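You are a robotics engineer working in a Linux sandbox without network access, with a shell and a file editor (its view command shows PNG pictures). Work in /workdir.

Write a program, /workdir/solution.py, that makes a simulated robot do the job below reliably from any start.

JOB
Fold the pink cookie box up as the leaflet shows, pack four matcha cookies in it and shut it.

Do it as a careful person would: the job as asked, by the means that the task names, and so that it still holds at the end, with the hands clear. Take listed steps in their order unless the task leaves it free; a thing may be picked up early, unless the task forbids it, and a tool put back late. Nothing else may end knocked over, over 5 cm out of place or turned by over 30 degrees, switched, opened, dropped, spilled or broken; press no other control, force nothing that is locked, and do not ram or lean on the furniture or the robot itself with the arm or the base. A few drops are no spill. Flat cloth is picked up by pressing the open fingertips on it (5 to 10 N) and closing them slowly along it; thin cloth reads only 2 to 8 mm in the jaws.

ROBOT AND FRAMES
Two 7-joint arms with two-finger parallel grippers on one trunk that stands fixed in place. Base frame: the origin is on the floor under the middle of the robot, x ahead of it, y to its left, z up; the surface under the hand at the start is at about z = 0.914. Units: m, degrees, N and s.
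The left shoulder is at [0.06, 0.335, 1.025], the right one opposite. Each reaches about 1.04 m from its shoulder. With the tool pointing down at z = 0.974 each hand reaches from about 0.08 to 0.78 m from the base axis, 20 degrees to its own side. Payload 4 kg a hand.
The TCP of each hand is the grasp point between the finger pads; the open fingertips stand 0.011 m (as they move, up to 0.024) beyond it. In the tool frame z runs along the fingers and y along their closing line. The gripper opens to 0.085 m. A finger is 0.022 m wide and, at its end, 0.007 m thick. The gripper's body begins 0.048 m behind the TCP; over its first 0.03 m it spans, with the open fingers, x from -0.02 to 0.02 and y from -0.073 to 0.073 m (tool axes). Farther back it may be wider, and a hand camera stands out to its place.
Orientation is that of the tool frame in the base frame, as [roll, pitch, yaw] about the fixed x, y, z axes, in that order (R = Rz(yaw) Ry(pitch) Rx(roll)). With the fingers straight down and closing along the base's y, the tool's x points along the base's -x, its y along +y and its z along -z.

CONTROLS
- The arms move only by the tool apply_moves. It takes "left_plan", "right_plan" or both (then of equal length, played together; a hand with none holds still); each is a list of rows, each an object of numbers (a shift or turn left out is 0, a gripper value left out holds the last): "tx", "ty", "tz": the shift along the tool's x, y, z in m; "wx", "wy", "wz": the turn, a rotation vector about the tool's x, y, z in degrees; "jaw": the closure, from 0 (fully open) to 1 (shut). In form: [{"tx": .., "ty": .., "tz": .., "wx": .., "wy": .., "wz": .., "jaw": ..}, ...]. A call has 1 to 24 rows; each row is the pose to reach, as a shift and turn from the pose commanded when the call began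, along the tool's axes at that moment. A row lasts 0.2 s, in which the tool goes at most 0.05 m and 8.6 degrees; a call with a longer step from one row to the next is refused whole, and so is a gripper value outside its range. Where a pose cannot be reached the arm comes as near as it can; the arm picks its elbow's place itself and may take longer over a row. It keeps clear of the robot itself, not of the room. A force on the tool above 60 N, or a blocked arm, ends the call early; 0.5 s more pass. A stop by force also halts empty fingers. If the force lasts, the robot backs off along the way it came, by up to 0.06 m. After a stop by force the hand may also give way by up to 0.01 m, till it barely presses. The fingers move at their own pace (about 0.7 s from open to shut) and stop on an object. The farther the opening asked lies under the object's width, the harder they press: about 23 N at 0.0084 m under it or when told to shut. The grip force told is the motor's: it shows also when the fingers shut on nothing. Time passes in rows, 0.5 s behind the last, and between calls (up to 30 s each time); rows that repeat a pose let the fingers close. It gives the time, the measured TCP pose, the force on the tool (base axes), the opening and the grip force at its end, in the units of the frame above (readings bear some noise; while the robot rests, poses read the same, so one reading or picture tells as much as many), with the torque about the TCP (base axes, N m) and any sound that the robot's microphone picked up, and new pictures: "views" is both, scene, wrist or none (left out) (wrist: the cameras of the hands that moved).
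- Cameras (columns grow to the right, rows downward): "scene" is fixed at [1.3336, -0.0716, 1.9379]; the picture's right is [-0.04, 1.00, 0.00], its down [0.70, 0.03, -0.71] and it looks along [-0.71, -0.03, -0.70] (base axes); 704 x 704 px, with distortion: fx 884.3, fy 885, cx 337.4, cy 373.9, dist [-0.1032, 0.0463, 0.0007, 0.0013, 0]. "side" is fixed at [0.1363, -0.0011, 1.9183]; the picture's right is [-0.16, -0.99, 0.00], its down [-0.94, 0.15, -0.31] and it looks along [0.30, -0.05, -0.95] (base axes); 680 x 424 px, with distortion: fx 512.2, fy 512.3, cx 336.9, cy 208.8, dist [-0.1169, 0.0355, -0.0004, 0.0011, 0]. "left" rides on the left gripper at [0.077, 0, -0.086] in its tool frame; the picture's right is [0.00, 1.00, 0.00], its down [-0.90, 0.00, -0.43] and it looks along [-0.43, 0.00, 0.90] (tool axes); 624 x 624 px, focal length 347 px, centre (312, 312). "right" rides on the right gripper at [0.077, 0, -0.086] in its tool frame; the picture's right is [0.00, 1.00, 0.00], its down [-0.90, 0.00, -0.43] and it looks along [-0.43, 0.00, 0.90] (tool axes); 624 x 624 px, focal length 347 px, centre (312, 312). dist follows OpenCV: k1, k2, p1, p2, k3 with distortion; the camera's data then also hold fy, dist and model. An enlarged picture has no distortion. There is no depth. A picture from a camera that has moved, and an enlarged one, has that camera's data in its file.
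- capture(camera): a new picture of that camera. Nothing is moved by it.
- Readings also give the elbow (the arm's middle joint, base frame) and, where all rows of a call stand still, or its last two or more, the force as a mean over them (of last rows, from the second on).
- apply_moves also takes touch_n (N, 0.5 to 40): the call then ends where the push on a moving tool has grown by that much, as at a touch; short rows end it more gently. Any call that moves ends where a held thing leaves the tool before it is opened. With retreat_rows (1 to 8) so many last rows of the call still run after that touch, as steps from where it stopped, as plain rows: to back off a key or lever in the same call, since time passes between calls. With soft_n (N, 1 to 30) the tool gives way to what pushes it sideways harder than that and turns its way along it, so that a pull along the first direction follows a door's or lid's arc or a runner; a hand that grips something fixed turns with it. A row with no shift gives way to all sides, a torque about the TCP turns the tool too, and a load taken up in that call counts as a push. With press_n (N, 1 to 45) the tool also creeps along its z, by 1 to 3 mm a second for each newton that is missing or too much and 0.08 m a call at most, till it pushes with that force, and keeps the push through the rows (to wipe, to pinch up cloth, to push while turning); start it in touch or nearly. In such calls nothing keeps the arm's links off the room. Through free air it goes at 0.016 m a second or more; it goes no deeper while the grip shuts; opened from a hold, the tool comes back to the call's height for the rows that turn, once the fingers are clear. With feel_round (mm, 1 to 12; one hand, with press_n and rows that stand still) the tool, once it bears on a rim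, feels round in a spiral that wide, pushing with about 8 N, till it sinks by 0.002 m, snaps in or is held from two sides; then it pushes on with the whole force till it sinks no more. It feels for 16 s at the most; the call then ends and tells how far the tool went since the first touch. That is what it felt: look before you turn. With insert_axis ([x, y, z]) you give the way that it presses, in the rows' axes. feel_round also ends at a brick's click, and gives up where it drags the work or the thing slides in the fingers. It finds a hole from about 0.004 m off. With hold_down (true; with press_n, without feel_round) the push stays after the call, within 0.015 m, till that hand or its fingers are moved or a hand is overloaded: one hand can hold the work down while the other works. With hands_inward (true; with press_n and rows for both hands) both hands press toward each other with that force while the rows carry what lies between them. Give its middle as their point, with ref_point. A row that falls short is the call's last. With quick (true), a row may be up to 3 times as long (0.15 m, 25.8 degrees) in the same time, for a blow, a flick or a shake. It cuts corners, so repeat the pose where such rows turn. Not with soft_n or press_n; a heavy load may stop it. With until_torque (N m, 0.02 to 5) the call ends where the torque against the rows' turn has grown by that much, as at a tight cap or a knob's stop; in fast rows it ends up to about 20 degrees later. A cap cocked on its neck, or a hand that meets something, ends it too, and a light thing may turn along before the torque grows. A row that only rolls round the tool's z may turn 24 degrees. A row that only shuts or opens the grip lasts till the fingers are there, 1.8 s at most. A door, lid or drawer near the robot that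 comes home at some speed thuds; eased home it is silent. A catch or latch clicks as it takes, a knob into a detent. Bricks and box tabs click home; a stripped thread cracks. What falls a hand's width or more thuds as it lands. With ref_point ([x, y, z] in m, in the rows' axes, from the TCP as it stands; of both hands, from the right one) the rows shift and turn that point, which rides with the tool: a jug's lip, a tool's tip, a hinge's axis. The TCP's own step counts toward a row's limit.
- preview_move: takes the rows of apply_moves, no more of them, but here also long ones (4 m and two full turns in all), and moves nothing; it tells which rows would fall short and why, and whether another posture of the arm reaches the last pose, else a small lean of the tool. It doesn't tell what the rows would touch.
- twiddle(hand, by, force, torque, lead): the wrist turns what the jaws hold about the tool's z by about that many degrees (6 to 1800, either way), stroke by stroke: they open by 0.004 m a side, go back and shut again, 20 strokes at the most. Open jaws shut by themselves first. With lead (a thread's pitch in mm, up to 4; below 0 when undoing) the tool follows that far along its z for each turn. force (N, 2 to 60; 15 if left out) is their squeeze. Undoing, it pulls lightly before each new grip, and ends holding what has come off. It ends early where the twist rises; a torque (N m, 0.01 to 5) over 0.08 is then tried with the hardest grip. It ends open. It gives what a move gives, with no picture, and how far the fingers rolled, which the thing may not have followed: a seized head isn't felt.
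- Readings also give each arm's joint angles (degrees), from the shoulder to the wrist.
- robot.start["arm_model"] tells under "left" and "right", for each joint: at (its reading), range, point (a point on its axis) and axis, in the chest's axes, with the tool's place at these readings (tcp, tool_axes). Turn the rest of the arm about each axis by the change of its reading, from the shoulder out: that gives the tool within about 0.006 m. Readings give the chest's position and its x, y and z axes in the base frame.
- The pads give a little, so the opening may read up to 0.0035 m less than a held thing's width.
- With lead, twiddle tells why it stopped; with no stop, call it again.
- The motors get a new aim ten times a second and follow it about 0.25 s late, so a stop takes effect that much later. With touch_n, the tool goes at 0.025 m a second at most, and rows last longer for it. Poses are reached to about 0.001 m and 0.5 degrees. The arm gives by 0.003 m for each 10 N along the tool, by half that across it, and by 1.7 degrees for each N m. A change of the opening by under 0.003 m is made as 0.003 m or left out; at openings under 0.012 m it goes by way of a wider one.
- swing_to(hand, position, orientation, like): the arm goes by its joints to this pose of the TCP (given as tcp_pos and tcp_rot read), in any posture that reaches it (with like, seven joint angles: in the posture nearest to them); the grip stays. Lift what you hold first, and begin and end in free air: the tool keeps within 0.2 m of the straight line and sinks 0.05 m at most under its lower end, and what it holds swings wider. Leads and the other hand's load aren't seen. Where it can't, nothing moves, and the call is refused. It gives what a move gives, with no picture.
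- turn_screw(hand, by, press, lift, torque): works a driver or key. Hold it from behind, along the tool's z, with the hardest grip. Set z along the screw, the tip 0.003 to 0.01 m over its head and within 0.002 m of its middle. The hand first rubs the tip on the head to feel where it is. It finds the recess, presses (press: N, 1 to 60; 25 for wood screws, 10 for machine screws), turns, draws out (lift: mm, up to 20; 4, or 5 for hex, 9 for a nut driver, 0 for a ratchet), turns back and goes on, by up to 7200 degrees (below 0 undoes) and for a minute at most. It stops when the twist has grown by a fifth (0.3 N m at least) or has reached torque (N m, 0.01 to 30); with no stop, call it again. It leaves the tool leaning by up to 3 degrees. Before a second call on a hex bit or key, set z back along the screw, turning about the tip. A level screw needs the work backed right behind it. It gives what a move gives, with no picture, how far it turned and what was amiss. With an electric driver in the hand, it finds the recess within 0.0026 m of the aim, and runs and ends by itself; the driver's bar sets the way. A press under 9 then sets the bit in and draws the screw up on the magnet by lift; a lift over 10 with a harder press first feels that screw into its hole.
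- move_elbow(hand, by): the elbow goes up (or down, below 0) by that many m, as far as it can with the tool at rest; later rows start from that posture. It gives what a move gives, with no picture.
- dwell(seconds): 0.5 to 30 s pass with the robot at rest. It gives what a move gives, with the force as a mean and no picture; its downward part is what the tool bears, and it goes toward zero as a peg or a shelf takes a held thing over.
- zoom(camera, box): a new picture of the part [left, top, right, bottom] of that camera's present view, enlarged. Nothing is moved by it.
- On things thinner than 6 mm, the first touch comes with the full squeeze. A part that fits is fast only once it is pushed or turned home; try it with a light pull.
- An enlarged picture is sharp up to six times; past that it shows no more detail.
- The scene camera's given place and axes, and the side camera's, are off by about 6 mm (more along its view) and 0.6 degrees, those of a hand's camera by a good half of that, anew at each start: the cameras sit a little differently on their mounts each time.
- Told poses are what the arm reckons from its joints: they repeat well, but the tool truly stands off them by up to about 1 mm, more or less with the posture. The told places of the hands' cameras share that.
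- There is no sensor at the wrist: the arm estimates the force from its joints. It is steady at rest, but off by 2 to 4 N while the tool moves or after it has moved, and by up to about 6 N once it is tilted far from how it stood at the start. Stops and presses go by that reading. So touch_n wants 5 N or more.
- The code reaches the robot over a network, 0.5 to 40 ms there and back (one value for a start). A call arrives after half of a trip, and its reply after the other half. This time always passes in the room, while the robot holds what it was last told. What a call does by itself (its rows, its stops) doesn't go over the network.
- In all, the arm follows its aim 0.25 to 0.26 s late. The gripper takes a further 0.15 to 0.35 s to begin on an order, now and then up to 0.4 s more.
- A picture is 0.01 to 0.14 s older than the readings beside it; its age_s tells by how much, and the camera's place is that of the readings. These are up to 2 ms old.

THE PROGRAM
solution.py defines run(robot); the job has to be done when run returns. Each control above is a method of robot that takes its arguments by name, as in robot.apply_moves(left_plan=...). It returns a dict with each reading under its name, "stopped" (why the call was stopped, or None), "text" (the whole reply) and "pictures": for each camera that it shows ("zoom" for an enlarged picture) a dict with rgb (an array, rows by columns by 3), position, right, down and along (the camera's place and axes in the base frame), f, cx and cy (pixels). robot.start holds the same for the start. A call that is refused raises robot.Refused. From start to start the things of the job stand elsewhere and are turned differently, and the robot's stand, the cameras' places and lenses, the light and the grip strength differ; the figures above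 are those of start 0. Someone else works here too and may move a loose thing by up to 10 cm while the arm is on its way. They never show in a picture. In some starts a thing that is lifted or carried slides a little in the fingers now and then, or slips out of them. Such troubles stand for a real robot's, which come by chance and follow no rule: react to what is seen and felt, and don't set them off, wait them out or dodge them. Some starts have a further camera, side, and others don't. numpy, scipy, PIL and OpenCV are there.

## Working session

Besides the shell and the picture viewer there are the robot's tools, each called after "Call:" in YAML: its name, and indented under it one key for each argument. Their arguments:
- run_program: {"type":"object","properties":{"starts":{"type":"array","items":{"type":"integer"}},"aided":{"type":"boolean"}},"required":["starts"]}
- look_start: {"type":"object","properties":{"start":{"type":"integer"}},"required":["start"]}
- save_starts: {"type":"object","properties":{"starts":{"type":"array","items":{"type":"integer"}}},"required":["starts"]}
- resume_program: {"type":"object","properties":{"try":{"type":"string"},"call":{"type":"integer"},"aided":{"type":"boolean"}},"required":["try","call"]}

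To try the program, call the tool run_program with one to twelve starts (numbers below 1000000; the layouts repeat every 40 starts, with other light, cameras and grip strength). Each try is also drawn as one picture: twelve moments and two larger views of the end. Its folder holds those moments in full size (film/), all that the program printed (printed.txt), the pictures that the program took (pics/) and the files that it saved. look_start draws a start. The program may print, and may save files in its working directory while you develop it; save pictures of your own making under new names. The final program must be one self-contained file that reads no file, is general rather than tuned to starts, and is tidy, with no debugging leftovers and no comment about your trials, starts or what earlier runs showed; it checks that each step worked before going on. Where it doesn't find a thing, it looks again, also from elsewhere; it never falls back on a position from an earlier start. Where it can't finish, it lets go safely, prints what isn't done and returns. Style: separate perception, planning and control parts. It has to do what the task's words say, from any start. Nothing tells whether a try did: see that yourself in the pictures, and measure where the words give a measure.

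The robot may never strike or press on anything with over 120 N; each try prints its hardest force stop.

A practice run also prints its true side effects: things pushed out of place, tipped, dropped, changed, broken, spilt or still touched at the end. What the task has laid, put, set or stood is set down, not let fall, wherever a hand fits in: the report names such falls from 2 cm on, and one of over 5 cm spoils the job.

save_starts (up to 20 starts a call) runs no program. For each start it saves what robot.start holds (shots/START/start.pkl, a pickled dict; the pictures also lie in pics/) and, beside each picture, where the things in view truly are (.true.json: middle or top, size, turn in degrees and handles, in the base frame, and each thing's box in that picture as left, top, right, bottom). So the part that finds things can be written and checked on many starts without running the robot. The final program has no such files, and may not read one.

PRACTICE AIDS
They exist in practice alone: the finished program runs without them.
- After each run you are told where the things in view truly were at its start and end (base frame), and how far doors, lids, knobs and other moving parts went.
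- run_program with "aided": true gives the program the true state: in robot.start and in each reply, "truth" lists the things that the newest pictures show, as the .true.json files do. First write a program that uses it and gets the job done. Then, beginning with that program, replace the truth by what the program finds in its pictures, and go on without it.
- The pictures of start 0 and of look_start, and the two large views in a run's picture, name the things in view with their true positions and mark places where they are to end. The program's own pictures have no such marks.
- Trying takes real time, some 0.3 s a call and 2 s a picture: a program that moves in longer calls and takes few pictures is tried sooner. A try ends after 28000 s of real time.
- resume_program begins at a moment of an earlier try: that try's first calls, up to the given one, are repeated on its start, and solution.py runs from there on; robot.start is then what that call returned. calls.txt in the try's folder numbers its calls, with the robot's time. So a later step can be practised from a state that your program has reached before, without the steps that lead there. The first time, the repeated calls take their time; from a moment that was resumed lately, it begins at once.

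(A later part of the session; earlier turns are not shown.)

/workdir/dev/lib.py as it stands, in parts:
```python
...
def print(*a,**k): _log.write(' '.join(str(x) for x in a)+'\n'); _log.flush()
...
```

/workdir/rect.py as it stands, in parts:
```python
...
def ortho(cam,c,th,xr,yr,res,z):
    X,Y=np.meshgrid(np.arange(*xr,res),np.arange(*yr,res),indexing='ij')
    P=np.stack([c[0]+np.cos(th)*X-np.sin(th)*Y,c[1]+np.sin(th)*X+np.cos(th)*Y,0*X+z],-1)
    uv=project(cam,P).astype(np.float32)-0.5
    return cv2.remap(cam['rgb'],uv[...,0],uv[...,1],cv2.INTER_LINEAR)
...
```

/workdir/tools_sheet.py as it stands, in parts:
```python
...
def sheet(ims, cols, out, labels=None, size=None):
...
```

```bash
cd /workdir; cat dev/lib.py
```

```text
import numpy as np, json, time
from scipy.spatial.transform import Rotation as Rot, Slerp
np.set_printoptions(precision=4,suppress=True,linewidth=200)
def unit(v): v=np.asarray(v,float); return v/np.linalg.norm(v)
def rot(axis,deg): return Rot.from_rotvec(unit(axis)*np.radians(deg)).as_matrix()
DOWN=np.diag([-1.,1.,-1.])
def RX(a): return rot([1,0,0],a)
def RY(a): return rot([0,1,0],a)
def RZ(a): return rot([0,0,1],a)
class Rig:
    def __init__(s,robot):
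        s.robot=robot; s.lost=set(); s.shown=('left','right'); s.last=robot.start; s.cmd={}; s.truth={}
        for h in ('left','right'): s.sync(h)
        s.note(robot.start)
    def note(s,r):
        s.last=r
        if 'left_elbow' in r and r.get('time_s')!=getattr(s,'_t',None):
            s._t=r['time_s']; _j.write(json.dumps({k:(np.asarray(v).tolist()) for k,v in r.items() if k.endswith(('tcp_pos','tcp_rot','angles','elbow','_force','time_s'))})+'\n'); _j.flush()
        for t in r.get('truth',[]) or []:
            s.truth[t['name'].replace('pink cookie box','').strip() or 'box']=t
    def meas(s,h): return np.array(s.last[h+'_tcp_pos']),Rot.from_euler('xyz',s.last[h+'_tcp_rot'],degrees=True).as_matrix()
    def sync(s,h): s.cmd[h]=s.meas(h)
    def line(s,a,b,n):
        rv=Rot.from_matrix(a[1].T@b[1]).as_rotvec()
        return [(a[0]+(b[0]-a[0])*k/n,a[1]@Rot.from_rotvec(rv*k/n).as_matrix()) for k in range(1,n+1)]
    def need(s,a,b,step,turn):
        return max(1,int(np.ceil(max(np.linalg.norm(a[0]-b[0])/step,np.degrees(Rot.from_matrix(a[1].T@b[1]).magnitude())/turn)-1e-6)))
    def go(s,left=None,right=None,jl=None,jr=None,step=0.04,turn=8,hold=0,**kw):
        way={h:(w if isinstance(w,list) else [w]) for h,w in (('left',left),('right',right)) if w is not None}
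        jaw={'left':jl,'right':jr}
        for h in jaw:
            if jaw[h] is not None and h not in way: way[h]=[s.cmd[h]]
        m=max(len(w) for w in way.values())
        for h in way: way[h]=[s.cmd[h]]+way[h]+[way[h][-1]]*(m-len(way[h]))
        rows={h:[] for h in way}
        for i in range(m):
            n=max(s.need(w[i],w[i+1],step,turn) for w in way.values())
            for h,w in way.items(): rows[h]+=[q+tuple(w[i+1][2:]) for q in s.line(w[i],w[i+1],n)]
        for h in rows: rows[h]+=[rows[h][-1]]*hold
        N=len(next(iter(rows.values())))
        for k in range(0,N,24):
            args=dict(kw)
            if k+24<N: args.pop('views',None)
            for h in rows:
                p0,R0=s.cmd[h]; out=[]
                for p,R,*J in rows[h][k:k+24]:
                    t=R0.T@(p-p0); w=np.degrees(Rot.from_matrix(R0.T@R).as_rotvec())
                    d=dict(zip(('tx','ty','tz','wx','wy','wz'),map(float,[*t,*w])))
                    if jaw[h] is not None: d['jaw']=float(jaw[h])
                    if J: d['jaw']=float(np.clip(J[0],0,1))
                    out.append(d)
                args[h+'_plan']=out
            r=s.robot.apply_moves(**args); s.note(r)
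            for h in rows: s.cmd[h]=rows[h][min(k+24,N)-1][:2]
            if r.get('heard'): print('HEARD',r['heard'])
            if r['stopped'] or 'press_n' in kw or 'soft_n' in kw:
                if r['stopped']: print('STOP',r['stopped'][:70])
                for h in rows: s.sync(h); s.lost.add(h)
                if r['stopped']: break
            for h in rows:
                e=np.linalg.norm(s.meas(h)[0]-s.cmd[h][0]); a=np.degrees(Rot.from_matrix(s.meas(h)[1].T@s.cmd[h][1]).magnitude())
                if e>0.025 or a>8:
                    print('OFF',h,round(e*1000,1),round(a,1),[l for l in r['text'].split('\n') if not l.startswith(('left_','right_','chest','time'))]); s.sync(h); return r
        return r
    def frame(s):
        b=s.truth['box']; th=b['yaw']-180
        s.c=np.array([*b['centre'][:2],0.914]); s.B=RZ(th)
    def P(s,x,y,z,R=np.eye(3),tip=0.0):
        Rw=s.B@R@DOWN
        return (s.c+s.B@np.array([x,y,z])/1000-Rw[:,2]*tip/1000,Rw)
    def local(s,h,tip=0.0):
        p,R=s.meas(h); return s.B.T@(p+R[:,2]*tip/1000-s.c)*1000
    def press(s,h,n=15):
        ax=s.cmd[h][1].T@np.array([0,0,-1.])
        return s.go(**{h:s.cmd[h]},hold=8,press_n=n,hold_down=True,insert_axis=[float(v) for v in ax])
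    def show(s,tag=''):
        r=s.last
        print(tag,'t=%.1f'%r['time_s'],*['%s %s F%s o%.1f'%(h[0].upper(),np.round(s.local(h,24),1),np.round(s.B.T@np.array(r[h+'_force']),1),r[h+'_opening']*1000) for h in s.shown])
        if r.get('truth'):
            out=[]
            for t in r['truth']:
                n=t['name'].replace('pink cookie box','').strip()
                if 'now' in t and abs(t['now'])>0.5: out.append('%s=%d'%(''.join(w[0] for w in n.split()) if ' ' in n else n,t['now']))
                elif n=='': out.append('box%s y%d t%d'%(np.round(s.B.T@(np.array(t['centre'])-s.c)*1000).astype(int),t['yaw'],t['tilt']))
            print('    ',' '.join(sorted(out)))
    def snap(s,cam='scene',tag=None):
        r=s.robot.capture(camera=cam); tr=r.get('truth')
        s.last={**s.last,'truth':tr}; s.note(s.last)
        if tag: s.show(tag)
        return r['pictures'][cam]
_log=open('log.txt','w'); _j=open('joints.txt','w')
def print(*a,**k): _log.write(' '.join(str(x) for x in a)+'\n'); _log.flush()
def project(cam,P):
    d=np.asarray(P)-np.array(cam['position']); x=d@np.array(cam['right']); y=d@np.array(cam['down']); z=d@np.array(cam['along'])
    x=x/z;y=y/z
    if 'dist' in cam:
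        k1,k2,p1,p2,k3=cam['dist'][:5]; r2=x*x+y*y; g=1+k1*r2+k2*r2*r2+k3*r2**3
        x,y=x*g+2*p1*x*y+p2*(r2+2*x*x), y*g+p1*(r2+2*y*y)+2*p2*x*y
    return np.stack([cam['f']*x+cam['cx'],cam.get('fy',cam['f'])*y+cam['cy']],-1)
def zoom(g,cam,xyz,half=60,tag=None):
    c=g.snap(cam); u,v=project(c,g.P(*xyz)[0]); H,W=c['rgb'].shape[:2]
    r=g.robot.zoom(camera=cam,box=[int(max(0,u-half)),int(max(0,v-half)),int(min(W,u+half)),int(min(H,v+half))])
    g.last={**g.last,'truth':r.get('truth')}; g.note(g.last)
    if tag: g.show(tag)
def tiplen(op):
    y=37-(85.4-op)/2
    return 11+np.sqrt(57.5**2-y*y)-44.0
def jawfor(op): return 1-op/85.

def free(g,h,dz=25):
    p,R=g.cmd[h]; g.go(**{h:(p+[0,0,dz/1000],R)},step=.02); g.sync(h)
def state(g,tag):
    g.snap('left'); a=g.last['truth']; g.snap('right'); b=g.last['truth']; g.snap('scene'); c=g.last['truth']
    g.last['truth']=list({t['name']:t for t in a+b+c}.values()); g.show(tag)
def lift(g,h,hinge,out,L,R,half=11,force=13,upto=130,dwell=15,shift=None):
    hinge=np.array(hinge,float); out=np.array(out,float)
    def pt(d,z,sh=0): q=hinge+out*(d+half)+sh; return g.P(q[0],q[1],z,R,24)
    def push(): return (g.B.T@np.array(g.last[h+'_force']))[:2]@out
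    def at(a,pre,ov):
        sh=0 if shift is None else np.array(shift)*np.clip((a-50)/50,0,1)
        a=np.radians(a)
        if a<np.pi/2: return pt(L*np.cos(a)-pre+1.5*np.sin(a),L*np.sin(a)-ov,sh)
        r=L-ov
        return pt(r*np.cos(a)+1.5*np.sin(a)-pre,1.5+r*np.sin(a)-1.5*np.cos(a),sh)
    g.go(**{h:pt(L+6,6)}); pre=force*0.4
    for k in range(4):
        g.go(**{h:[pt(L+5,6),pt(L+5,-.7)]},step=.004); f0=push()
        for i in range(3):
            g.go(**{h:at(0,pre,.7)},step=.003); f=push()-f0
            if f>force-1.5: break
            pre+=(force-f)*0.6
        g.show('pre %.1f'%pre)
        g.go(**{h:[at(a,pre*np.cos(np.radians(a))**2,.7) for a in range(4,38,4)]},step=.005); g.snap(h,'stroke')
        if push()-f0>4: break
        g.go(**{h:pt(L+5,25)})
    g.go(**{h:[at(36,-16,.7),pt(L+5,1)]},step=.01)
    if upto:
        g.go(**{h:[at(a,np.interp(a,[15,30,60],[3,6,2]),11) for a in np.linspace(14,upto,18)]},step=.008)
        if dwell: g.note(g.robot.dwell(seconds=dwell))
        g.snap(h,'top')
        g.go(**{h:[at(a,0,8) for a in np.linspace(upto,60,6)]+[pt(L,60)]},step=.01)
def ear(g,h,sx,sy,side,upto,R,ztip=18,r=42,dwell=5):
    s=np.radians(side); up=np.array([sx*np.cos(s),0,np.sin(s)]); inw=np.array([-sx*np.sin(s),0,np.cos(s)]); al=np.array([0,sy,0.])
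    H=np.array([sx*76.5,sy*78.3,1.5]); Rt=R@DOWN
    F=np.array([[x,y,-z] for x in(-11,11) for y in (-7,7) for z in range(0,38,2)])@Rt.T
    def at(a,gap=0):
        a=np.radians(a); u=al*np.cos(a)+inw*np.sin(a); n=-al*np.sin(a)+inw*np.cos(a)
        p=H+u*r; p=p+up*(ztip+max(0,u[2]*r*0.7)-p[2])/up[2]; nh=unit([n[0],n[1],0])
        Q=F+p-H; k=(Q@up<50); p=p-nh*((Q[k]@n).max()+1.5+gap)/(nh@n)
        return p
    p=at(-18,6); g.go(**{h:[g.P(p[0],p[1],75,R,24),g.P(*p,R,24)]})
    g.go(**{h:[g.P(*at(a),R,24) for a in np.linspace(-18,upto,20)]},step=.01)
    if dwell: g.note(g.robot.dwell(seconds=dwell))
    g.snap(h,'eartop')
    p=at(80); g.go(**{h:[g.P(*at(a),R,24) for a in np.linspace(upto,80,6)]+[g.P(p[0],p[1],80,R,24)]},step=.02)
def chain(g,h,half=7,force=8,X=0):
    def at(a,pre,ov):
        t=np.radians(a); e=np.array([81.6,1.5])+sum(l*np.array([np.cos(k*t),np.sin(k*t)]) for l,k in ((50,1),(6.6,1.5),(47.3,2)))+1.5*np.array([np.sin(2*t),-np.cos(2*t)])
        return g.P(X,e[0]-pre+half,e[1]-ov,np.eye(3),24)
    def push(): return (g.B.T@np.array(g.last[h+'_force']))[1]
    g.go(**{h:[at(0,-8,-70),at(0,-8,-6)]}); pre=force*.5
    for k in range(4):
        g.go(**{h:[at(0,-6,-6),at(0,-6,.7)]},step=.004); f0=push()
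        for i in range(3):
            g.go(**{h:at(0,pre,.7)},step=.003); f=push()-f0
            if f>force-1.5: break
            pre+=(force-f)*0.6
        g.show('pre %.1f'%pre)
        g.go(**{h:[at(a,pre,.7) for a in range(2,26,2)]},step=.006); g.snap(h,'stroke')
        if push()-f0>2.5: break
        g.go(**{h:at(10,-20,0)})
    g.go(**{h:[at(a,pre,np.interp(a,[25,50],[.7,14])) for a in range(26,52,4)]},step=.008); g.snap(h,'s50')
    def wall(a,r=40):
        t=np.radians(a); return tipat(g,X,81.6+r*np.cos(t)+1.5*np.sin(t),1.5+r*np.sin(t)-1.5*np.cos(t),25,0,-7)
    g.go(**{h:[tipat(g,X,120,45,25,0,-7)]+[wall(a) for a in range(55,96,5)]},step=.008); 
    g.note(g.robot.dwell(seconds=15)); state(g,'up')
    g.go(**{h:[tipat(g,X,125,45,25,0,-7),tipat(g,X,160,80,20,0,-7)]},step=.02); state(g,'rel')
def roll(g,phi,X=0,gap=1):
    f=np.radians(phi); wt=np.radians(min(96,max(phi/2,phi-14))); r=np.interp(phi,[100,150],[33,40])
    c=np.array([81.6-6.6*np.sin(wt),51.5+6.6*np.cos(wt)])
    if phi>156: c=np.array([75.3,3+52*np.cos(np.pi-f)])
    b=c+r*np.array([-np.sin(f),np.cos(f)])+1.5*np.array([np.cos(f),np.sin(f)])
    if phi<100:
        lean=20; op=55; off=-op/2-np.interp(phi,[90,120],[7,0])
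    else:
        a=np.array([83.1+gap*(phi<175),min(33,b[1])]); d=a-b; op=np.linalg.norm(d); lean=np.degrees(np.arctan2(-d[1],d[0])); off=-op/2
    return tipat(g,X,b[0],b[1],lean,op,off)
def persist(g,h,pose,**k):
    for i in range(3):
        r=g.go(**{h:pose},**k)
        if not r['stopped']: break
def tipat(g,X,y,z,lean,op,off):
    T=RX(-lean); p,R=g.P(X,y,z,T,tiplen(op)-.5)
    return (p-g.B@T@np.array([0,off/1000,0]),R,jawfor(op))
def about(g,pose,pt,Rl):
    """pose turned about box-frame point pt (mm) by box-frame rotation Rl"""
    c=g.c+g.B@np.array(pt)/1000; W=g.B@Rl@g.B.T
    return (c+W@(pose[0]-c),W@pose[1])
def reframe(g):
    g.snap('scene'); g.frame()
def extra(g):
    t=[l for l in g.last['text'].split('\n') if not l.startswith(('left_','right_','chest','time','left joints','right joints'))]
    if t: print('  TXT',t)
def st(g,tag,cam='right'):
    extra(g); g.snap(cam,tag)
def tiltfront(g,h='left',y=-10,top=70):
    R=RZ(90)
    g.go(**{h:g.P(-78,y,80,R,24),'j'+h[0]:jawfor(35)},hold=2)
    g.go(**{h:g.P(-77,y,14,R,24)}); g.go(**{'j'+h[0]:1},hold=5)
    p0=g.cmd[h]
    def tl(a): p,Rr=about(g,p0,(0,81.6,1.5),RX(-a)); return (p-[0,0,0.001*min(1,a/10)],Rr)
    g.go(**{h:[tl(a) for a in np.linspace(0,top,15)[1:]]},step=.012,hold=10); st(g,'tilt',h)
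    g.go(**{h:[tl(a) for a in np.linspace(top,0,15)[1:]]},step=.012)
    g.go(**{'j'+h[0]:jawfor(35)},hold=4); g.go(**{h:g.P(-77,y,90,R,24)})
def rollover(g,X=0):
    def first(a):
        t=np.radians(a); l=np.radians(20)
        if a<70: y,z=81.6+107*np.cos(t)-18*np.sin(l)+1.5*np.sin(t),1.5+107*np.sin(t)-18*np.cos(l)
        else: y,z=81.6+90*np.cos(t)+1.5*np.sin(t),1.5+90*np.sin(t)
        return y,z
    y,z=first(28)
    g.go(left=tipat(g,X,y+20,110,20,55,-34.5)); g.go(left=tipat(g,X,y+20,z,20,55,-34.5))
    g.go(left=[tipat(g,X,*first(a),20,55,-34.5) for a in range(28,92,6)],step=.012); st(g,'wallup')
    for f in (30,60,90,110,130,150,160,170,180):
        persist(g,'left',roll(g,f),step=.005,hold=2); st(g,'f%d'%f)
def tiltback(g,h='left',y=10,top=88,lean=40,dwell=10):
    R=RX(-lean)@RZ(90)
    g.go(**{h:g.P(-76.5,y+55*np.tan(np.radians(lean)),80,R,24),'j'+h[0]:jawfor(35)},hold=2)
    g.go(**{h:g.P(-76.5,y,22,R,24)}); g.go(**{'j'+h[0]:1},hold=5)
    p0=g.cmd[h]
    def tl(a): p,Rr=about(g,p0,(0,-81.6,1.5),RX(a)); return (p-[0,0,0.001*min(1,a/10)],Rr)
    g.go(**{h:[tl(a) for a in np.linspace(0,top,15)[1:]]},step=.012); g.note(g.robot.dwell(seconds=dwell)); state(g,'tilt')
    g.go(**{h:[tl(a) for a in np.linspace(top,0,15)[1:]]},step=.012); state(g,'down')
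def elbow(g,h,by=0.3):
    e=g.last[h+'_elbow']; g.note(g.robot.move_elbow(hand=h,by=by)); print('elbow',h,e,'->',g.last[h+'_elbow'])
def lidpt(b,l,r,out=0):
    b=np.radians(b); l=b+np.radians(l)
    return np.array([-81.6,1.5])+50*np.array([-np.cos(b),np.sin(b)])+r*np.array([-np.cos(l),np.sin(l)])+(1.5+out)*np.array([-np.sin(l),-np.cos(l)])
def fin(g,y,z,lean,X=0):
    T=RX(lean); p,R=g.P(X,y,z,T@RZ(-90),23.5); return (p-g.B@T@np.array([0,.011,0]),R)
def lift2(g,h,hinge,out,L,R,half,upto,dwell=5,force=13,shift=None,back=60,trace=False):
    hinge=np.array(hinge,float); out=np.array(out,float)
    def pt(d,z,sh=0): q=hinge+out*(d+half)+sh; return g.P(q[0],q[1],z,R,24)
    def at(a,pre,ov):
        sh=0 if shift is None else np.array(shift)*np.clip((a-50)/50,0,1)
        a=np.radians(a)
        if a<np.pi/2: return pt(L*np.cos(a)-pre+1.5*np.sin(a),L*np.sin(a)-ov,sh)
        r=L-ov
        return pt(r*np.cos(a)+1.5*np.sin(a)-pre,1.5+r*np.sin(a)-1.5*np.cos(a),sh)
    def reach(): return (g.local(h,24)[:2]-hinge)@out-half
    for k in range(3):
        g.go(**{h:[pt(L+7,60),pt(L+7,5)]}); g.sync(h); g.go(**{h:[pt(L+7,-1),pt(L-2,-1)]},step=.003); g.show('touch')
        p,Rw=g.cmd[h]; ax=[float(v) for v in Rw.T@g.B@[-out[0],-out[1],0]]
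        top=.56*L; n=8; rows=[(p,Rw)]*6+[(p+[0,0,top/1000*k/n],Rw) for k in range(1,n+1)]
        g.go(**{h:rows},press_n=force,insert_axis=ax); g.snap(h,'edge %.1f'%reach()); d=reach()
        g.go(**{h:at(36,-22,.7)},step=.02); g.sync(h)
        if d>L*.6: break
    g.go(**{h:pt(L+5,1)},step=.01)
    g.go(**{h:[at(a,np.interp(a,[15,30,60],[3,6,2]),11) for a in np.linspace(14,upto,18)]},step=.008)
    if dwell: g.note(g.robot.dwell(seconds=dwell))
    g.snap(h,'top')
    if trace:
        for a in np.linspace(upto,min(60,upto*.4),6)[1:]: g.go(**{h:at(a,0,8)},step=.01); g.snap(h,'ret%d'%a)
        g.go(**{h:pt(L,back)},step=.01)
    else: g.go(**{h:[at(a,0,8) for a in np.linspace(upto,min(60,upto*.4),6)]+[pt(L,back)]},step=.01)
def tipped(g,a,R,y=15,z=22,back=0):
    p,Rw=g.P(-76.5,y,z,R,24); p,Rw=about(g,(p,Rw),(0,-81.6,1.5),RX(a)); return (p-[0,0,0.001*min(1,a/10)]-Rw[:,2]*back/1000,Rw)
def cookies(g): return [g.B.T@(np.array(t['centre'])-g.c)*1000 for t in g.last['truth'] if t['name']=='matcha cookie']
def pack(g,c,sx,sy,d=28,lean=13,grip=47):
    psi=45 if sx*sy>0 else 135
    R=rot(np.cross([0,0,1],[-sx,-sy,0]),lean)@RZ(psi); T=tiplen(49); h='left'
    def at(x,y,z): p,Rw=g.P(x,y,z+9,R,T-1); return p,Rw
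    g.go(left=at(c[0],c[1],80),jl=jawfor(64)); g.sync(h); g.go(left=at(c[0],c[1],0),step=.02); g.go(jl=jawfor(grip),hold=5); g.show('grip %.1f'%g.last['left_grip_force'])
    g.go(left=[at(c[0],c[1],62),at(sx*d,sy*d,62)],step=.03); g.show('over')
    g.go(left=at(sx*d,sy*d,2.5),step=.012); g.show('down'); g.go(jl=jawfor(56),hold=4); g.show('open'); g.go(left=at(sx*d,sy*d,80),step=.02); g.snap(h,'up'); print(np.round(cookies(g)).tolist())
def frontstop(g,y,z=38,lean=30): return g.P(0,y+11*np.cos(np.radians(lean)),z+11*np.sin(np.radians(lean))-5,RX(-lean)@RZ(90),tiplen(70))
def backstop(g,y,z=38,lean=25): return g.P(0,y-11*np.cos(np.radians(lean)),z+11*np.sin(np.radians(lean))-5,RX(lean)@RZ(-90),tiplen(70))
def tuck(g,l,f,r=20,q=25,op=None,minlean=0):
    C=lidpt(90,l,153,-1.5); Q=lidpt(90,l,153-q); e=np.radians(90-l-f)
    Pp=C+r*np.array([np.cos(e),np.sin(e)])+1.5*np.array([-np.sin(e),np.cos(e)]); d=Pp-Q
    o=np.linalg.norm(d) if op is None else op; lean=max(minlean,np.degrees(np.arctan2(-d[1],d[0])))
    return tipat(g,0,Q[0],Q[1],lean,o,-o/2)
```

```bash
cd /workdir; tail -n +283 solution.py | head -80; cat mk.sh ed.py last.sh sh.py rect.py kin.py; ls runs; ls shots/0 shots/0/pics; cat shots/0/pics/000_scene.true.json | head -c 2500
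```

```text
def run(robot):
    g=Rig(robot); reframe(g); g.shown=('left',); I=np.eye(3)
    def at(b,l,r,lean=10,out=0): return fin(g,*lidpt(b,l,r,out),lean)
    g.go(left=frontstop(g,83.6,30,42),step=.01)
    g.go(right=[at(90,l,135) for l in (60,70,77)],step=.012); g.note(robot.dwell(seconds=12)); state(g,'l77')
    g.go(right=[at(90,l,135) for l in (60,50,40,30,20)],step=.008); state(g,'rel')
    g.go(right=backstop(g,-115,170))
    g.go(right=backstop(g,-105,100),jr=jawfor(70)); g.go(right=[backstop(g,-92),backstop(g,-83.6)],step=.01)
    g.go(left=[frontstop(g,110,60),g.P(0,130,200,RZ(90),24),g.P(0,60,220,I,24)]); state(g,'ready')
    g.go(left=[tuck(g,l,62,op=70) for l in (15,20)]); g.sync('left')
    g.go(left=[tuck(g,l,62,op=70) for l in range(25,69,4)],step=.012); state(g,'l65')
    for l,f,r in ((68,50,20),(68,80,20),(69,106,20),(74,106,20),(79,104,20),(83,85,12)):
        persist(g,'left',tuck(g,l,f,r),step=.005,hold=2); state(g,'t%d %d'%(l,f))
    g.go(left=tuck(g,84,60,12,op=50),step=.005,hold=2); state(g,'open')
    p,R=g.cmd['left']; g.go(left=(p+[0,0,.03],R),step=.005); state(g,'free')
    g.go(left=g.P(0,50,110,I,24),jl=1,hold=3); g.go(left=g.P(0,50,52,I,24),step=.005); state(g,'pressed')
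    g.go(left=g.P(0,50,49,I,24),step=.005); g.note(robot.dwell(seconds=10)); state(g,'pressed')
    g.go(left=g.P(0,50,110,I,24),step=.01); g.go(right=[backstop(g,-100),backstop(g,-130,150)]); state(g,'end'); g.note(robot.dwell(seconds=20)); state(g,'end'); zoom(g,'scene',(0,0,30),110)
#!/bin/bash
cat dev/lib.py - > solution.py
def replace_def(name,src,path='dev/lib.py'):
    import re
    s=open(path).read()
    m=re.search(r'^def %s\(.*?(?=^\S|\Z)'%name,s[0:],re.S|re.M) if False else None
    i=s.find('\ndef %s('%name)
    if i<0: s+=src
    else:
        m=re.search(r'\n\S',s[i+1:]); j=i+1+m.start()+1 if m else len(s)
        s=s[:i+1]+src+s[j:]
    open(path,'w').write(s)
def remake():
    t=open('solution.py').read(); open('solution.py','w').write(open('dev/lib.py').read()+t[t.index('def run(robot)'):])
#!/bin/bash
d=$(ls -d runs/* | tail -1); echo $d; cat $d/log.txt | sed "s/ o0.0//g; s/ t0//; $HIDE" | tr -s ' ' | sed -z 's/\n box/ box/g'; tail -5 $d/printed.txt; date
import sys,glob,os
from tools_sheet import *
# sh.py cols size pattern-or-number ...
cols=int(sys.argv[1]); size=int(sys.argv[2]); d=os.environ.get('RUN') or sorted(glob.glob('runs/*'))[-1]
if not os.path.isdir(d): d=glob.glob('runs/%s_*'%d)[0]
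fs=[]
for p in sys.argv[3:]: fs+=sorted(glob.glob(f'{d}/pics/*{p}*.png' if '/' not in p else f'{d}/{p}*.png'))
fs=[f for f in fs if not os.path.basename(f).startswith('000')] or fs
def br(im):
    a=np.asarray(im.convert('RGB')).astype(float); return Image.fromarray((255*(a/255)**0.7).astype(np.uint8))
sheet([br(Image.open(f)) for f in fs],cols,'v/a.png',[os.path.basename(f) for f in fs],size)
import json, numpy as np, pickle, cv2, glob
def project(cam,P):
    d=P-np.array(cam['position']); x=d@np.array(cam['right']); y=d@np.array(cam['down']); z=d@np.array(cam['along'])
    x=x/z;y=y/z
    if 'dist' in cam:
        k1,k2,p1,p2,k3=cam['dist'][:5]; r2=x*x+y*y; g=1+k1*r2+k2*r2*r2+k3*r2**3
        x,y=x*g+2*p1*x*y+p2*(r2+2*x*x), y*g+p1*(r2+2*y*y)+2*p2*x*y
    return np.stack([cam['f']*x+cam['cx'],cam.get('fy',cam['f'])*y+cam['cy']],-1)
def ortho(cam,c,th,xr,yr,res,z):
    X,Y=np.meshgrid(np.arange(*xr,res),np.arange(*yr,res),indexing='ij')
    P=np.stack([c[0]+np.cos(th)*X-np.sin(th)*Y,c[1]+np.sin(th)*X+np.cos(th)*Y,0*X+z],-1)
    uv=project(cam,P).astype(np.float32)-0.5
    return cv2.remap(cam['rgb'],uv[...,0],uv[...,1],cv2.INTER_LINEAR)
def truth(s):
    T={}
    for f in glob.glob(f'shots/{s}/pics/*.true.json'):
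        for x in json.load(open(f))['things']: T[x['name']]=x
    b=T['pink cookie box']; return np.array(b['centre'][:2]),np.radians(b['yaw']-180)
if __name__=='__main__':
    from tools_sheet import *
    ims=[]
    for s in range(20):
        d=pickle.load(open(f'shots/{s}/start.pkl','rb')); c,th=truth(s)
        ims.append(Image.fromarray(ortho(d['pictures']['side'],c,th,(-.3,.5),(-.5,.55),.0025,.917)))
    sheet(ims,4,'v/a.png',list(range(20)))
import numpy as np, pickle, json
from scipy.spatial.transform import Rotation as Rot
def rod(a,t):
    K=np.array([[0,-a[2],a[1]],[a[2],0,-a[0]],[-a[1],a[0],0]]); return np.eye(3)+np.sin(t)*K+(1-np.cos(t))*K@K
class Arm:
    def __init__(s,start,h):
        m=start['arm_model'][h]; s.at=np.radians(m['at']); s.lim=np.radians(m['range']); s.pt=np.array(m['point']); s.ax=np.array(m['axis']); s.ax/=np.linalg.norm(s.ax,axis=1)[:,None]
        s.tcp=np.array(m['tcp']); s.R0=np.array(m['tool_axes']).T; s.o=np.array(start['chest position'])
    def fk(s,q):
        R=np.eye(3); t=np.zeros(3); P=[];A=[]
        for i in range(7):
            P.append(R@s.pt[i]+t); A.append(R@s.ax[i]); Ri=rod(s.ax[i],q[i]-s.at[i]); t=t+R@(s.pt[i]-Ri@s.pt[i]); R=R@Ri
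        p=R@s.tcp+t; P=np.array(P);A=np.array(A)
        J=np.vstack([np.cross(A,p-P).T,A.T])
        return p+s.o,R@s.R0,J,P+s.o
    def swivel(s,q):
        P=s.fk(q)[3]; S,E,W=P[1],P[3],P[5]; u=(W-S)/np.linalg.norm(W-S); up=np.array([0,0,1.])-u*u[2]; up/=np.linalg.norm(up); lf=np.cross(up,u)
        return np.degrees(np.arctan2((E-S)@lf,(E-S)@up))
    def step(s,q,p,R,w=1,n=30,W=np.ones(7)):
        for i in range(n):
            p0,R0,J,_=s.fk(q); e=np.r_[p-p0,Rot.from_matrix(R@R0.T).as_rotvec()]
            if np.abs(e).max()<1e-5: break
            e*=min(1,0.03/np.abs(e).max()); Jw=J*W
            q=q+W*(Jw.T@np.linalg.solve(Jw@Jw.T+1e-5*np.eye(6),e))
        return q
if __name__=='__main__':
    import sys,glob
    np.set_printoptions(precision=3,suppress=True,linewidth=200)
    d=glob.glob('runs/%s_*'%sys.argv[1])[0]; st=pickle.load(open('shots/%s/start.pkl'%d.split('start')[1],'rb'))
    L=[json.loads(l) for l in open(d+'/joints.txt')]
    for h in sys.argv[2:]:
        a=Arm(st,h); prev=None
        for r in L:
            q=np.radians(r[h+'_joint angles']); p,R,J,P=a.fk(q)
            if prev is not None and np.abs(q-prev).max()<.03: continue
            qq=q if prev is None else a.step(prev,p,R,n=200)
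            print(h[0],'%.0f'%r['time_s'],np.round(np.degrees(q)).astype(int),'p',p,'z',np.round(R[:,2],2),'err %.1f'%(1000*np.linalg.norm(p-r[h+'_tcp_pos'])),'sw %.0f pinv %.0f'%(a.swivel(q),a.swivel(qq))); prev=q
002_start0
003_start1
004_start8
005_start8
006_start8
007_start8
008_start8
009_start8
010_start8
011_start8
012_start8
013_start8
014_start8
015_start8
016_start8
017_start8
018_start8
019_start8
020_start8
021_start8
022_start8
023_start8
024_start8
025_start8
026_start8
027_start8
028_start8
029_start8
030_start8
031_start8
032_start8
033_start8
shots/0:
pics
start.pkl

shots/0/pics:
000_left.json
000_left.png
000_left.true.json
000_right.json
000_right.png
000_right.true.json
000_scene.json
000_scene.png
000_scene.true.json
000_side.json
000_side.png
000_side.true.json
{"time_s": 0.0, "things": [{"name": "pink cookie box", "centre": [0.445, -0.122, 0.915], "size": [0.153, 0.163, 0.003], "yaw": -153.0, "tilt": 0, "foot_top_z": [0.914, 0.917], "box": [258, 391, 395, 494]}, {"name": "matcha cookie", "centre": [0.443, 0.211, 0.923], "size": [0.05, 0.049, 0.018], "yaw": -16.0, "tilt": 0, "foot_top_z": [0.914, 0.932], "box": [525, 428, 559, 457]}, {"name": "pink cookie box inside", "top": [0.446, -0.124, 0.917], "size": [0.126, 0.126], "yaw": -153.0}, {"name": "matcha cookie", "centre": [0.627, 0.112, 0.923], "size": [0.05, 0.049, 0.018], "yaw": 112.0, "tilt": 0, "foot_top_z": [0.914, 0.932], "box": [469, 524, 506, 558]}, {"name": "matcha cookie", "centre": [0.365, 0.103, 0.923], "size": [0.05, 0.049, 0.018], "yaw": -78.0, "tilt": 0, "foot_top_z": [0.914, 0.932], "box": [452, 390, 485, 417]}, {"name": "matcha cookie", "centre": [0.538, 0.09, 0.923], "size": [0.05, 0.049, 0.018], "yaw": 72.0, "tilt": 0, "foot_top_z": [0.914, 0.932], "box": [450, 475, 486, 505]},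 {"name": "pink cookie box right back ear", "centre": [0.403, -0.263, 0.915], "handles": [[0.416, -0.28, 0.915]], "moves": "turns", "axis": [-0.89, -0.45, 0.0], "pivot": [0.389, -0.238, 0.915], "now": 0.0, "shut_open": [90.0, 0.0], "box": [216, 401, 259, 432]}, {"name": "pink cookie box right side", "centre": [0.354, -0.168, 0.915], "moves": "turns", "axis": [-0.45, 0.89, 0.0], "pivot": [0.377, -0.157, 0.915], "now": -0.0, "shut_open": [90.0, 0.0], "box": [247, 371, 350, 422]}, {"name": "pink cookie box back wall", "centre": [0.493, -0.218, 0.915], "moves": "turns", "axis": [-0.89, -0.45, 0.0], "pivot": [0.482, -0.195, 0.915], "now": -0.0, "shut_open": [90.0, 0.0], "box": [226, 422, 295, 506]}, {"name": "pink cookie box right lid wing", "centre": [0.459, -0.352, 0.915], "handles": [[0.451, -0.369, 0.915]], "moves": "turns", "axis": [-0.45, 0.89, 0.0], "pivot": [0.475, -0.341, 0.915], "now": 0.0, "shut_open": [90.0, 0.0], "box": [136, 426, 224, 464]}, {"name": "pink cookie box lid", "centre": [0.539, -0.308, 0.915], "moves": "turns", "axis": [-0.89, -0.45, 0.0], "pivot": [0.505, -0.24, 0.915], "now": 0.0, "shut_open": [90.0, 0.0], "box": [132, 434, 262, 541]}, {"name": "pink cookie box right front ear", "centre": [0.306, -0.072, 0.915], "handles": [[0.3, -0.05, 0.915]], "moves": "turns", "axis": [0.89, 0.45, 0.0], "pivot": [0.319, -0.099, 0.915], "now": -0.0, "shut_open": [90.0, 0.0], "box": [337, 365, 382, 391]}, {"name": "pink cookie box left back ear", "centre": [0.584
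```

View /workdir/start0/pics/000_scene.png

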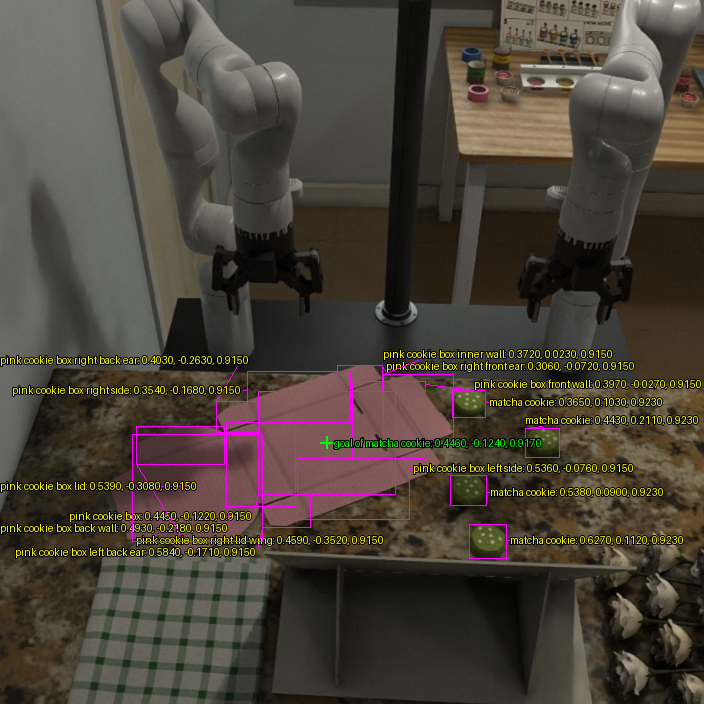

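```bash
cd /workdir; python3 - <<'E'
import json,glob,numpy as np,pickle
for s in range(20):
    T=[]
    for f in glob.glob(f'shots/{s}/pics/*.true.json'):
        for x in json.load(open(f))['things']:
            if not any(x['name']==t['name'] and np.allclose(x.get('centre',x.get('top')),t.get('centre',t.get('top')),atol=.003) for t in T): T.append(x)
    b=[t for t in T if t['name']=='pink cookie box'][0]
    st=pickle.load(open(f'shots/{s}/start.pkl','rb'))
    print(s,np.round(np.array(b['centre'][:2])*1000).astype(int),round((b['yaw'])%360-180),list(st['pictures']),[tuple(np.round(np.array(t['centre'][:2])*1000).astype(int).tolist()) for t in T if 'matcha' in t['name']],[(t['name'],t.get('centre')) for t in T if 'pink' not in t['name'] and 'matcha' not in t['name']])
E
cat tools_sheet.py; python3 - <<'E'
import pickle,numpy as np
from rect import *
from tools_sheet import *
ims=[]
for s in range(20):
    d=pickle.load(open(f'shots/{s}/start.pkl','rb'))
    cam=d['pictures'].get('side') or d['pictures']['scene']
    im=ortho(cam,(0,0),0,(.15,.95),(-.75,.55),.003,.914)
    ims.append(Image.fromarray((255*(im/255.)**.7).astype(np.uint8)))
sheet(ims,4,'v/a.png',list(range(20)),430)
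E
```

```text
0 [ 445 -122] 27 ['scene', 'right', 'left', 'side'] [(443, 211), (627, 112), (365, 103), (538, 90)] []
1 [ 653 -160] -20 ['scene', 'right', 'left', 'side'] [(581, 132), (702, 186), (664, 105), (508, 127)] []
2 [ 612 -110] -11 ['scene', 'right', 'left', 'side'] [(668, 205), (517, 119), (589, 159), (737, 122)] []
3 [488 -47] 7 ['scene', 'right', 'left', 'side'] [(496, 172), (576, 172), (621, 262), (476, 266)] []
4 [ 518 -110] -14 ['scene', 'right', 'left', 'side'] [(562, 127), (483, 168), (407, 171), (649, 164)] []
5 [ 512 -203] -8 ['scene', 'right', 'left', 'side'] [(654, -11), (576, 72), (419, 45), (492, 99)] [('white rose', [0.769, 0.399, 0.93]), ('white rose', [0.752, 0.436, 0.93])]
6 [ 480 -193] -30 ['scene', 'right', 'left', 'side'] [(644, 153), (417, 86), (494, 93), (576, 72)] []
7 [ 417 -109] 18 ['scene', 'right', 'left', 'side'] [(406, 169), (491, 114), (453, 269), (598, 188)] [('white rose', [0.702, 0.536, 0.93])]
8 [527 -97] 7 ['scene', 'right', 'left', 'side'] [(478, 173), (656, 108), (575, 214), (464, 263)] []
9 [ 465 -210] -10 ['scene', 'right', 'left', 'side'] [(564, 45), (306, 33), (476, 22), (398, 42)] []
10 [ 591 -133] -32 ['scene', 'right', 'left', 'side'] [(535, 91), (752, 99), (516, 166), (643, 109)] []
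11 [479  -3] -11 ['scene', 'right', 'left', 'side'] [(526, 222), (566, 301), (375, 224), (428, 315)] []
12 [ 483 -129] 0 ['scene', 'right', 'left', 'side'] [(307, 119), (383, 128), (573, 133), (474, 123)] []
13 [503 -89] -2 ['scene', 'right', 'left', 'side'] [(413, 232), (663, 173), (492, 162), (573, 220)] []
14 [ 635 -144] 6 ['scene', 'right', 'left', 'side'] [(543, 89), (626, 72), (463, 40), (706, 72)] []
15 [ 606 -231] -18 ['scene', 'right', 'left', 'side'] [(626, 22), (516, 20), (588, 106), (711, 7)] []
16 [ 530 -106] -20 ['scene', 'right', 'left', 'side'] [(543, 199), (621, 165), (705, 220), (463, 116)] []
17 [ 535 -112] -4 ['scene', 'right', 'left', 'side'] [(353, 33), (397, 131), (590, 151), (487, 178)] [('white rose', [0.702, 0.486, 0.93]), ('white rose', [0.719, 0.449, 0.93])]
18 [ 496 -177] -15 ['scene', 'right', 'left', 'side'] [(527, 176), (441, 109), (399, 19), (605, 157)] []
19 [ 535 -197] -16 ['scene', 'right', 'left', 'side'] [(483, 47), (650, 41), (570, 67), (400, -4)] [('white rose', [0.752, 0.386, 0.93]), ('white rose', [0.769, 0.349, 0.93])]
import sys, pickle, numpy as np
from PIL import Image, ImageDraw
def sheet(ims, cols, out, labels=None, size=None):
    if size: ims=[i.resize((size,int(i.height*size/i.width)),Image.LANCZOS) for i in ims]
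    w=max(i.width for i in ims); h=max(i.height for i in ims)
    rows=(len(ims)+cols-1)//cols
    S=Image.new('RGB',(w*cols,h*rows))
    for k,i in enumerate(ims):
        S.paste(i,((k%cols)*w,(k//cols)*h))
        if labels: ImageDraw.Draw(S).text(((k%cols)*w+4,(k//cols)*h+4),str(labels[k]),fill=(255,255,0))
    S.save(out)
```

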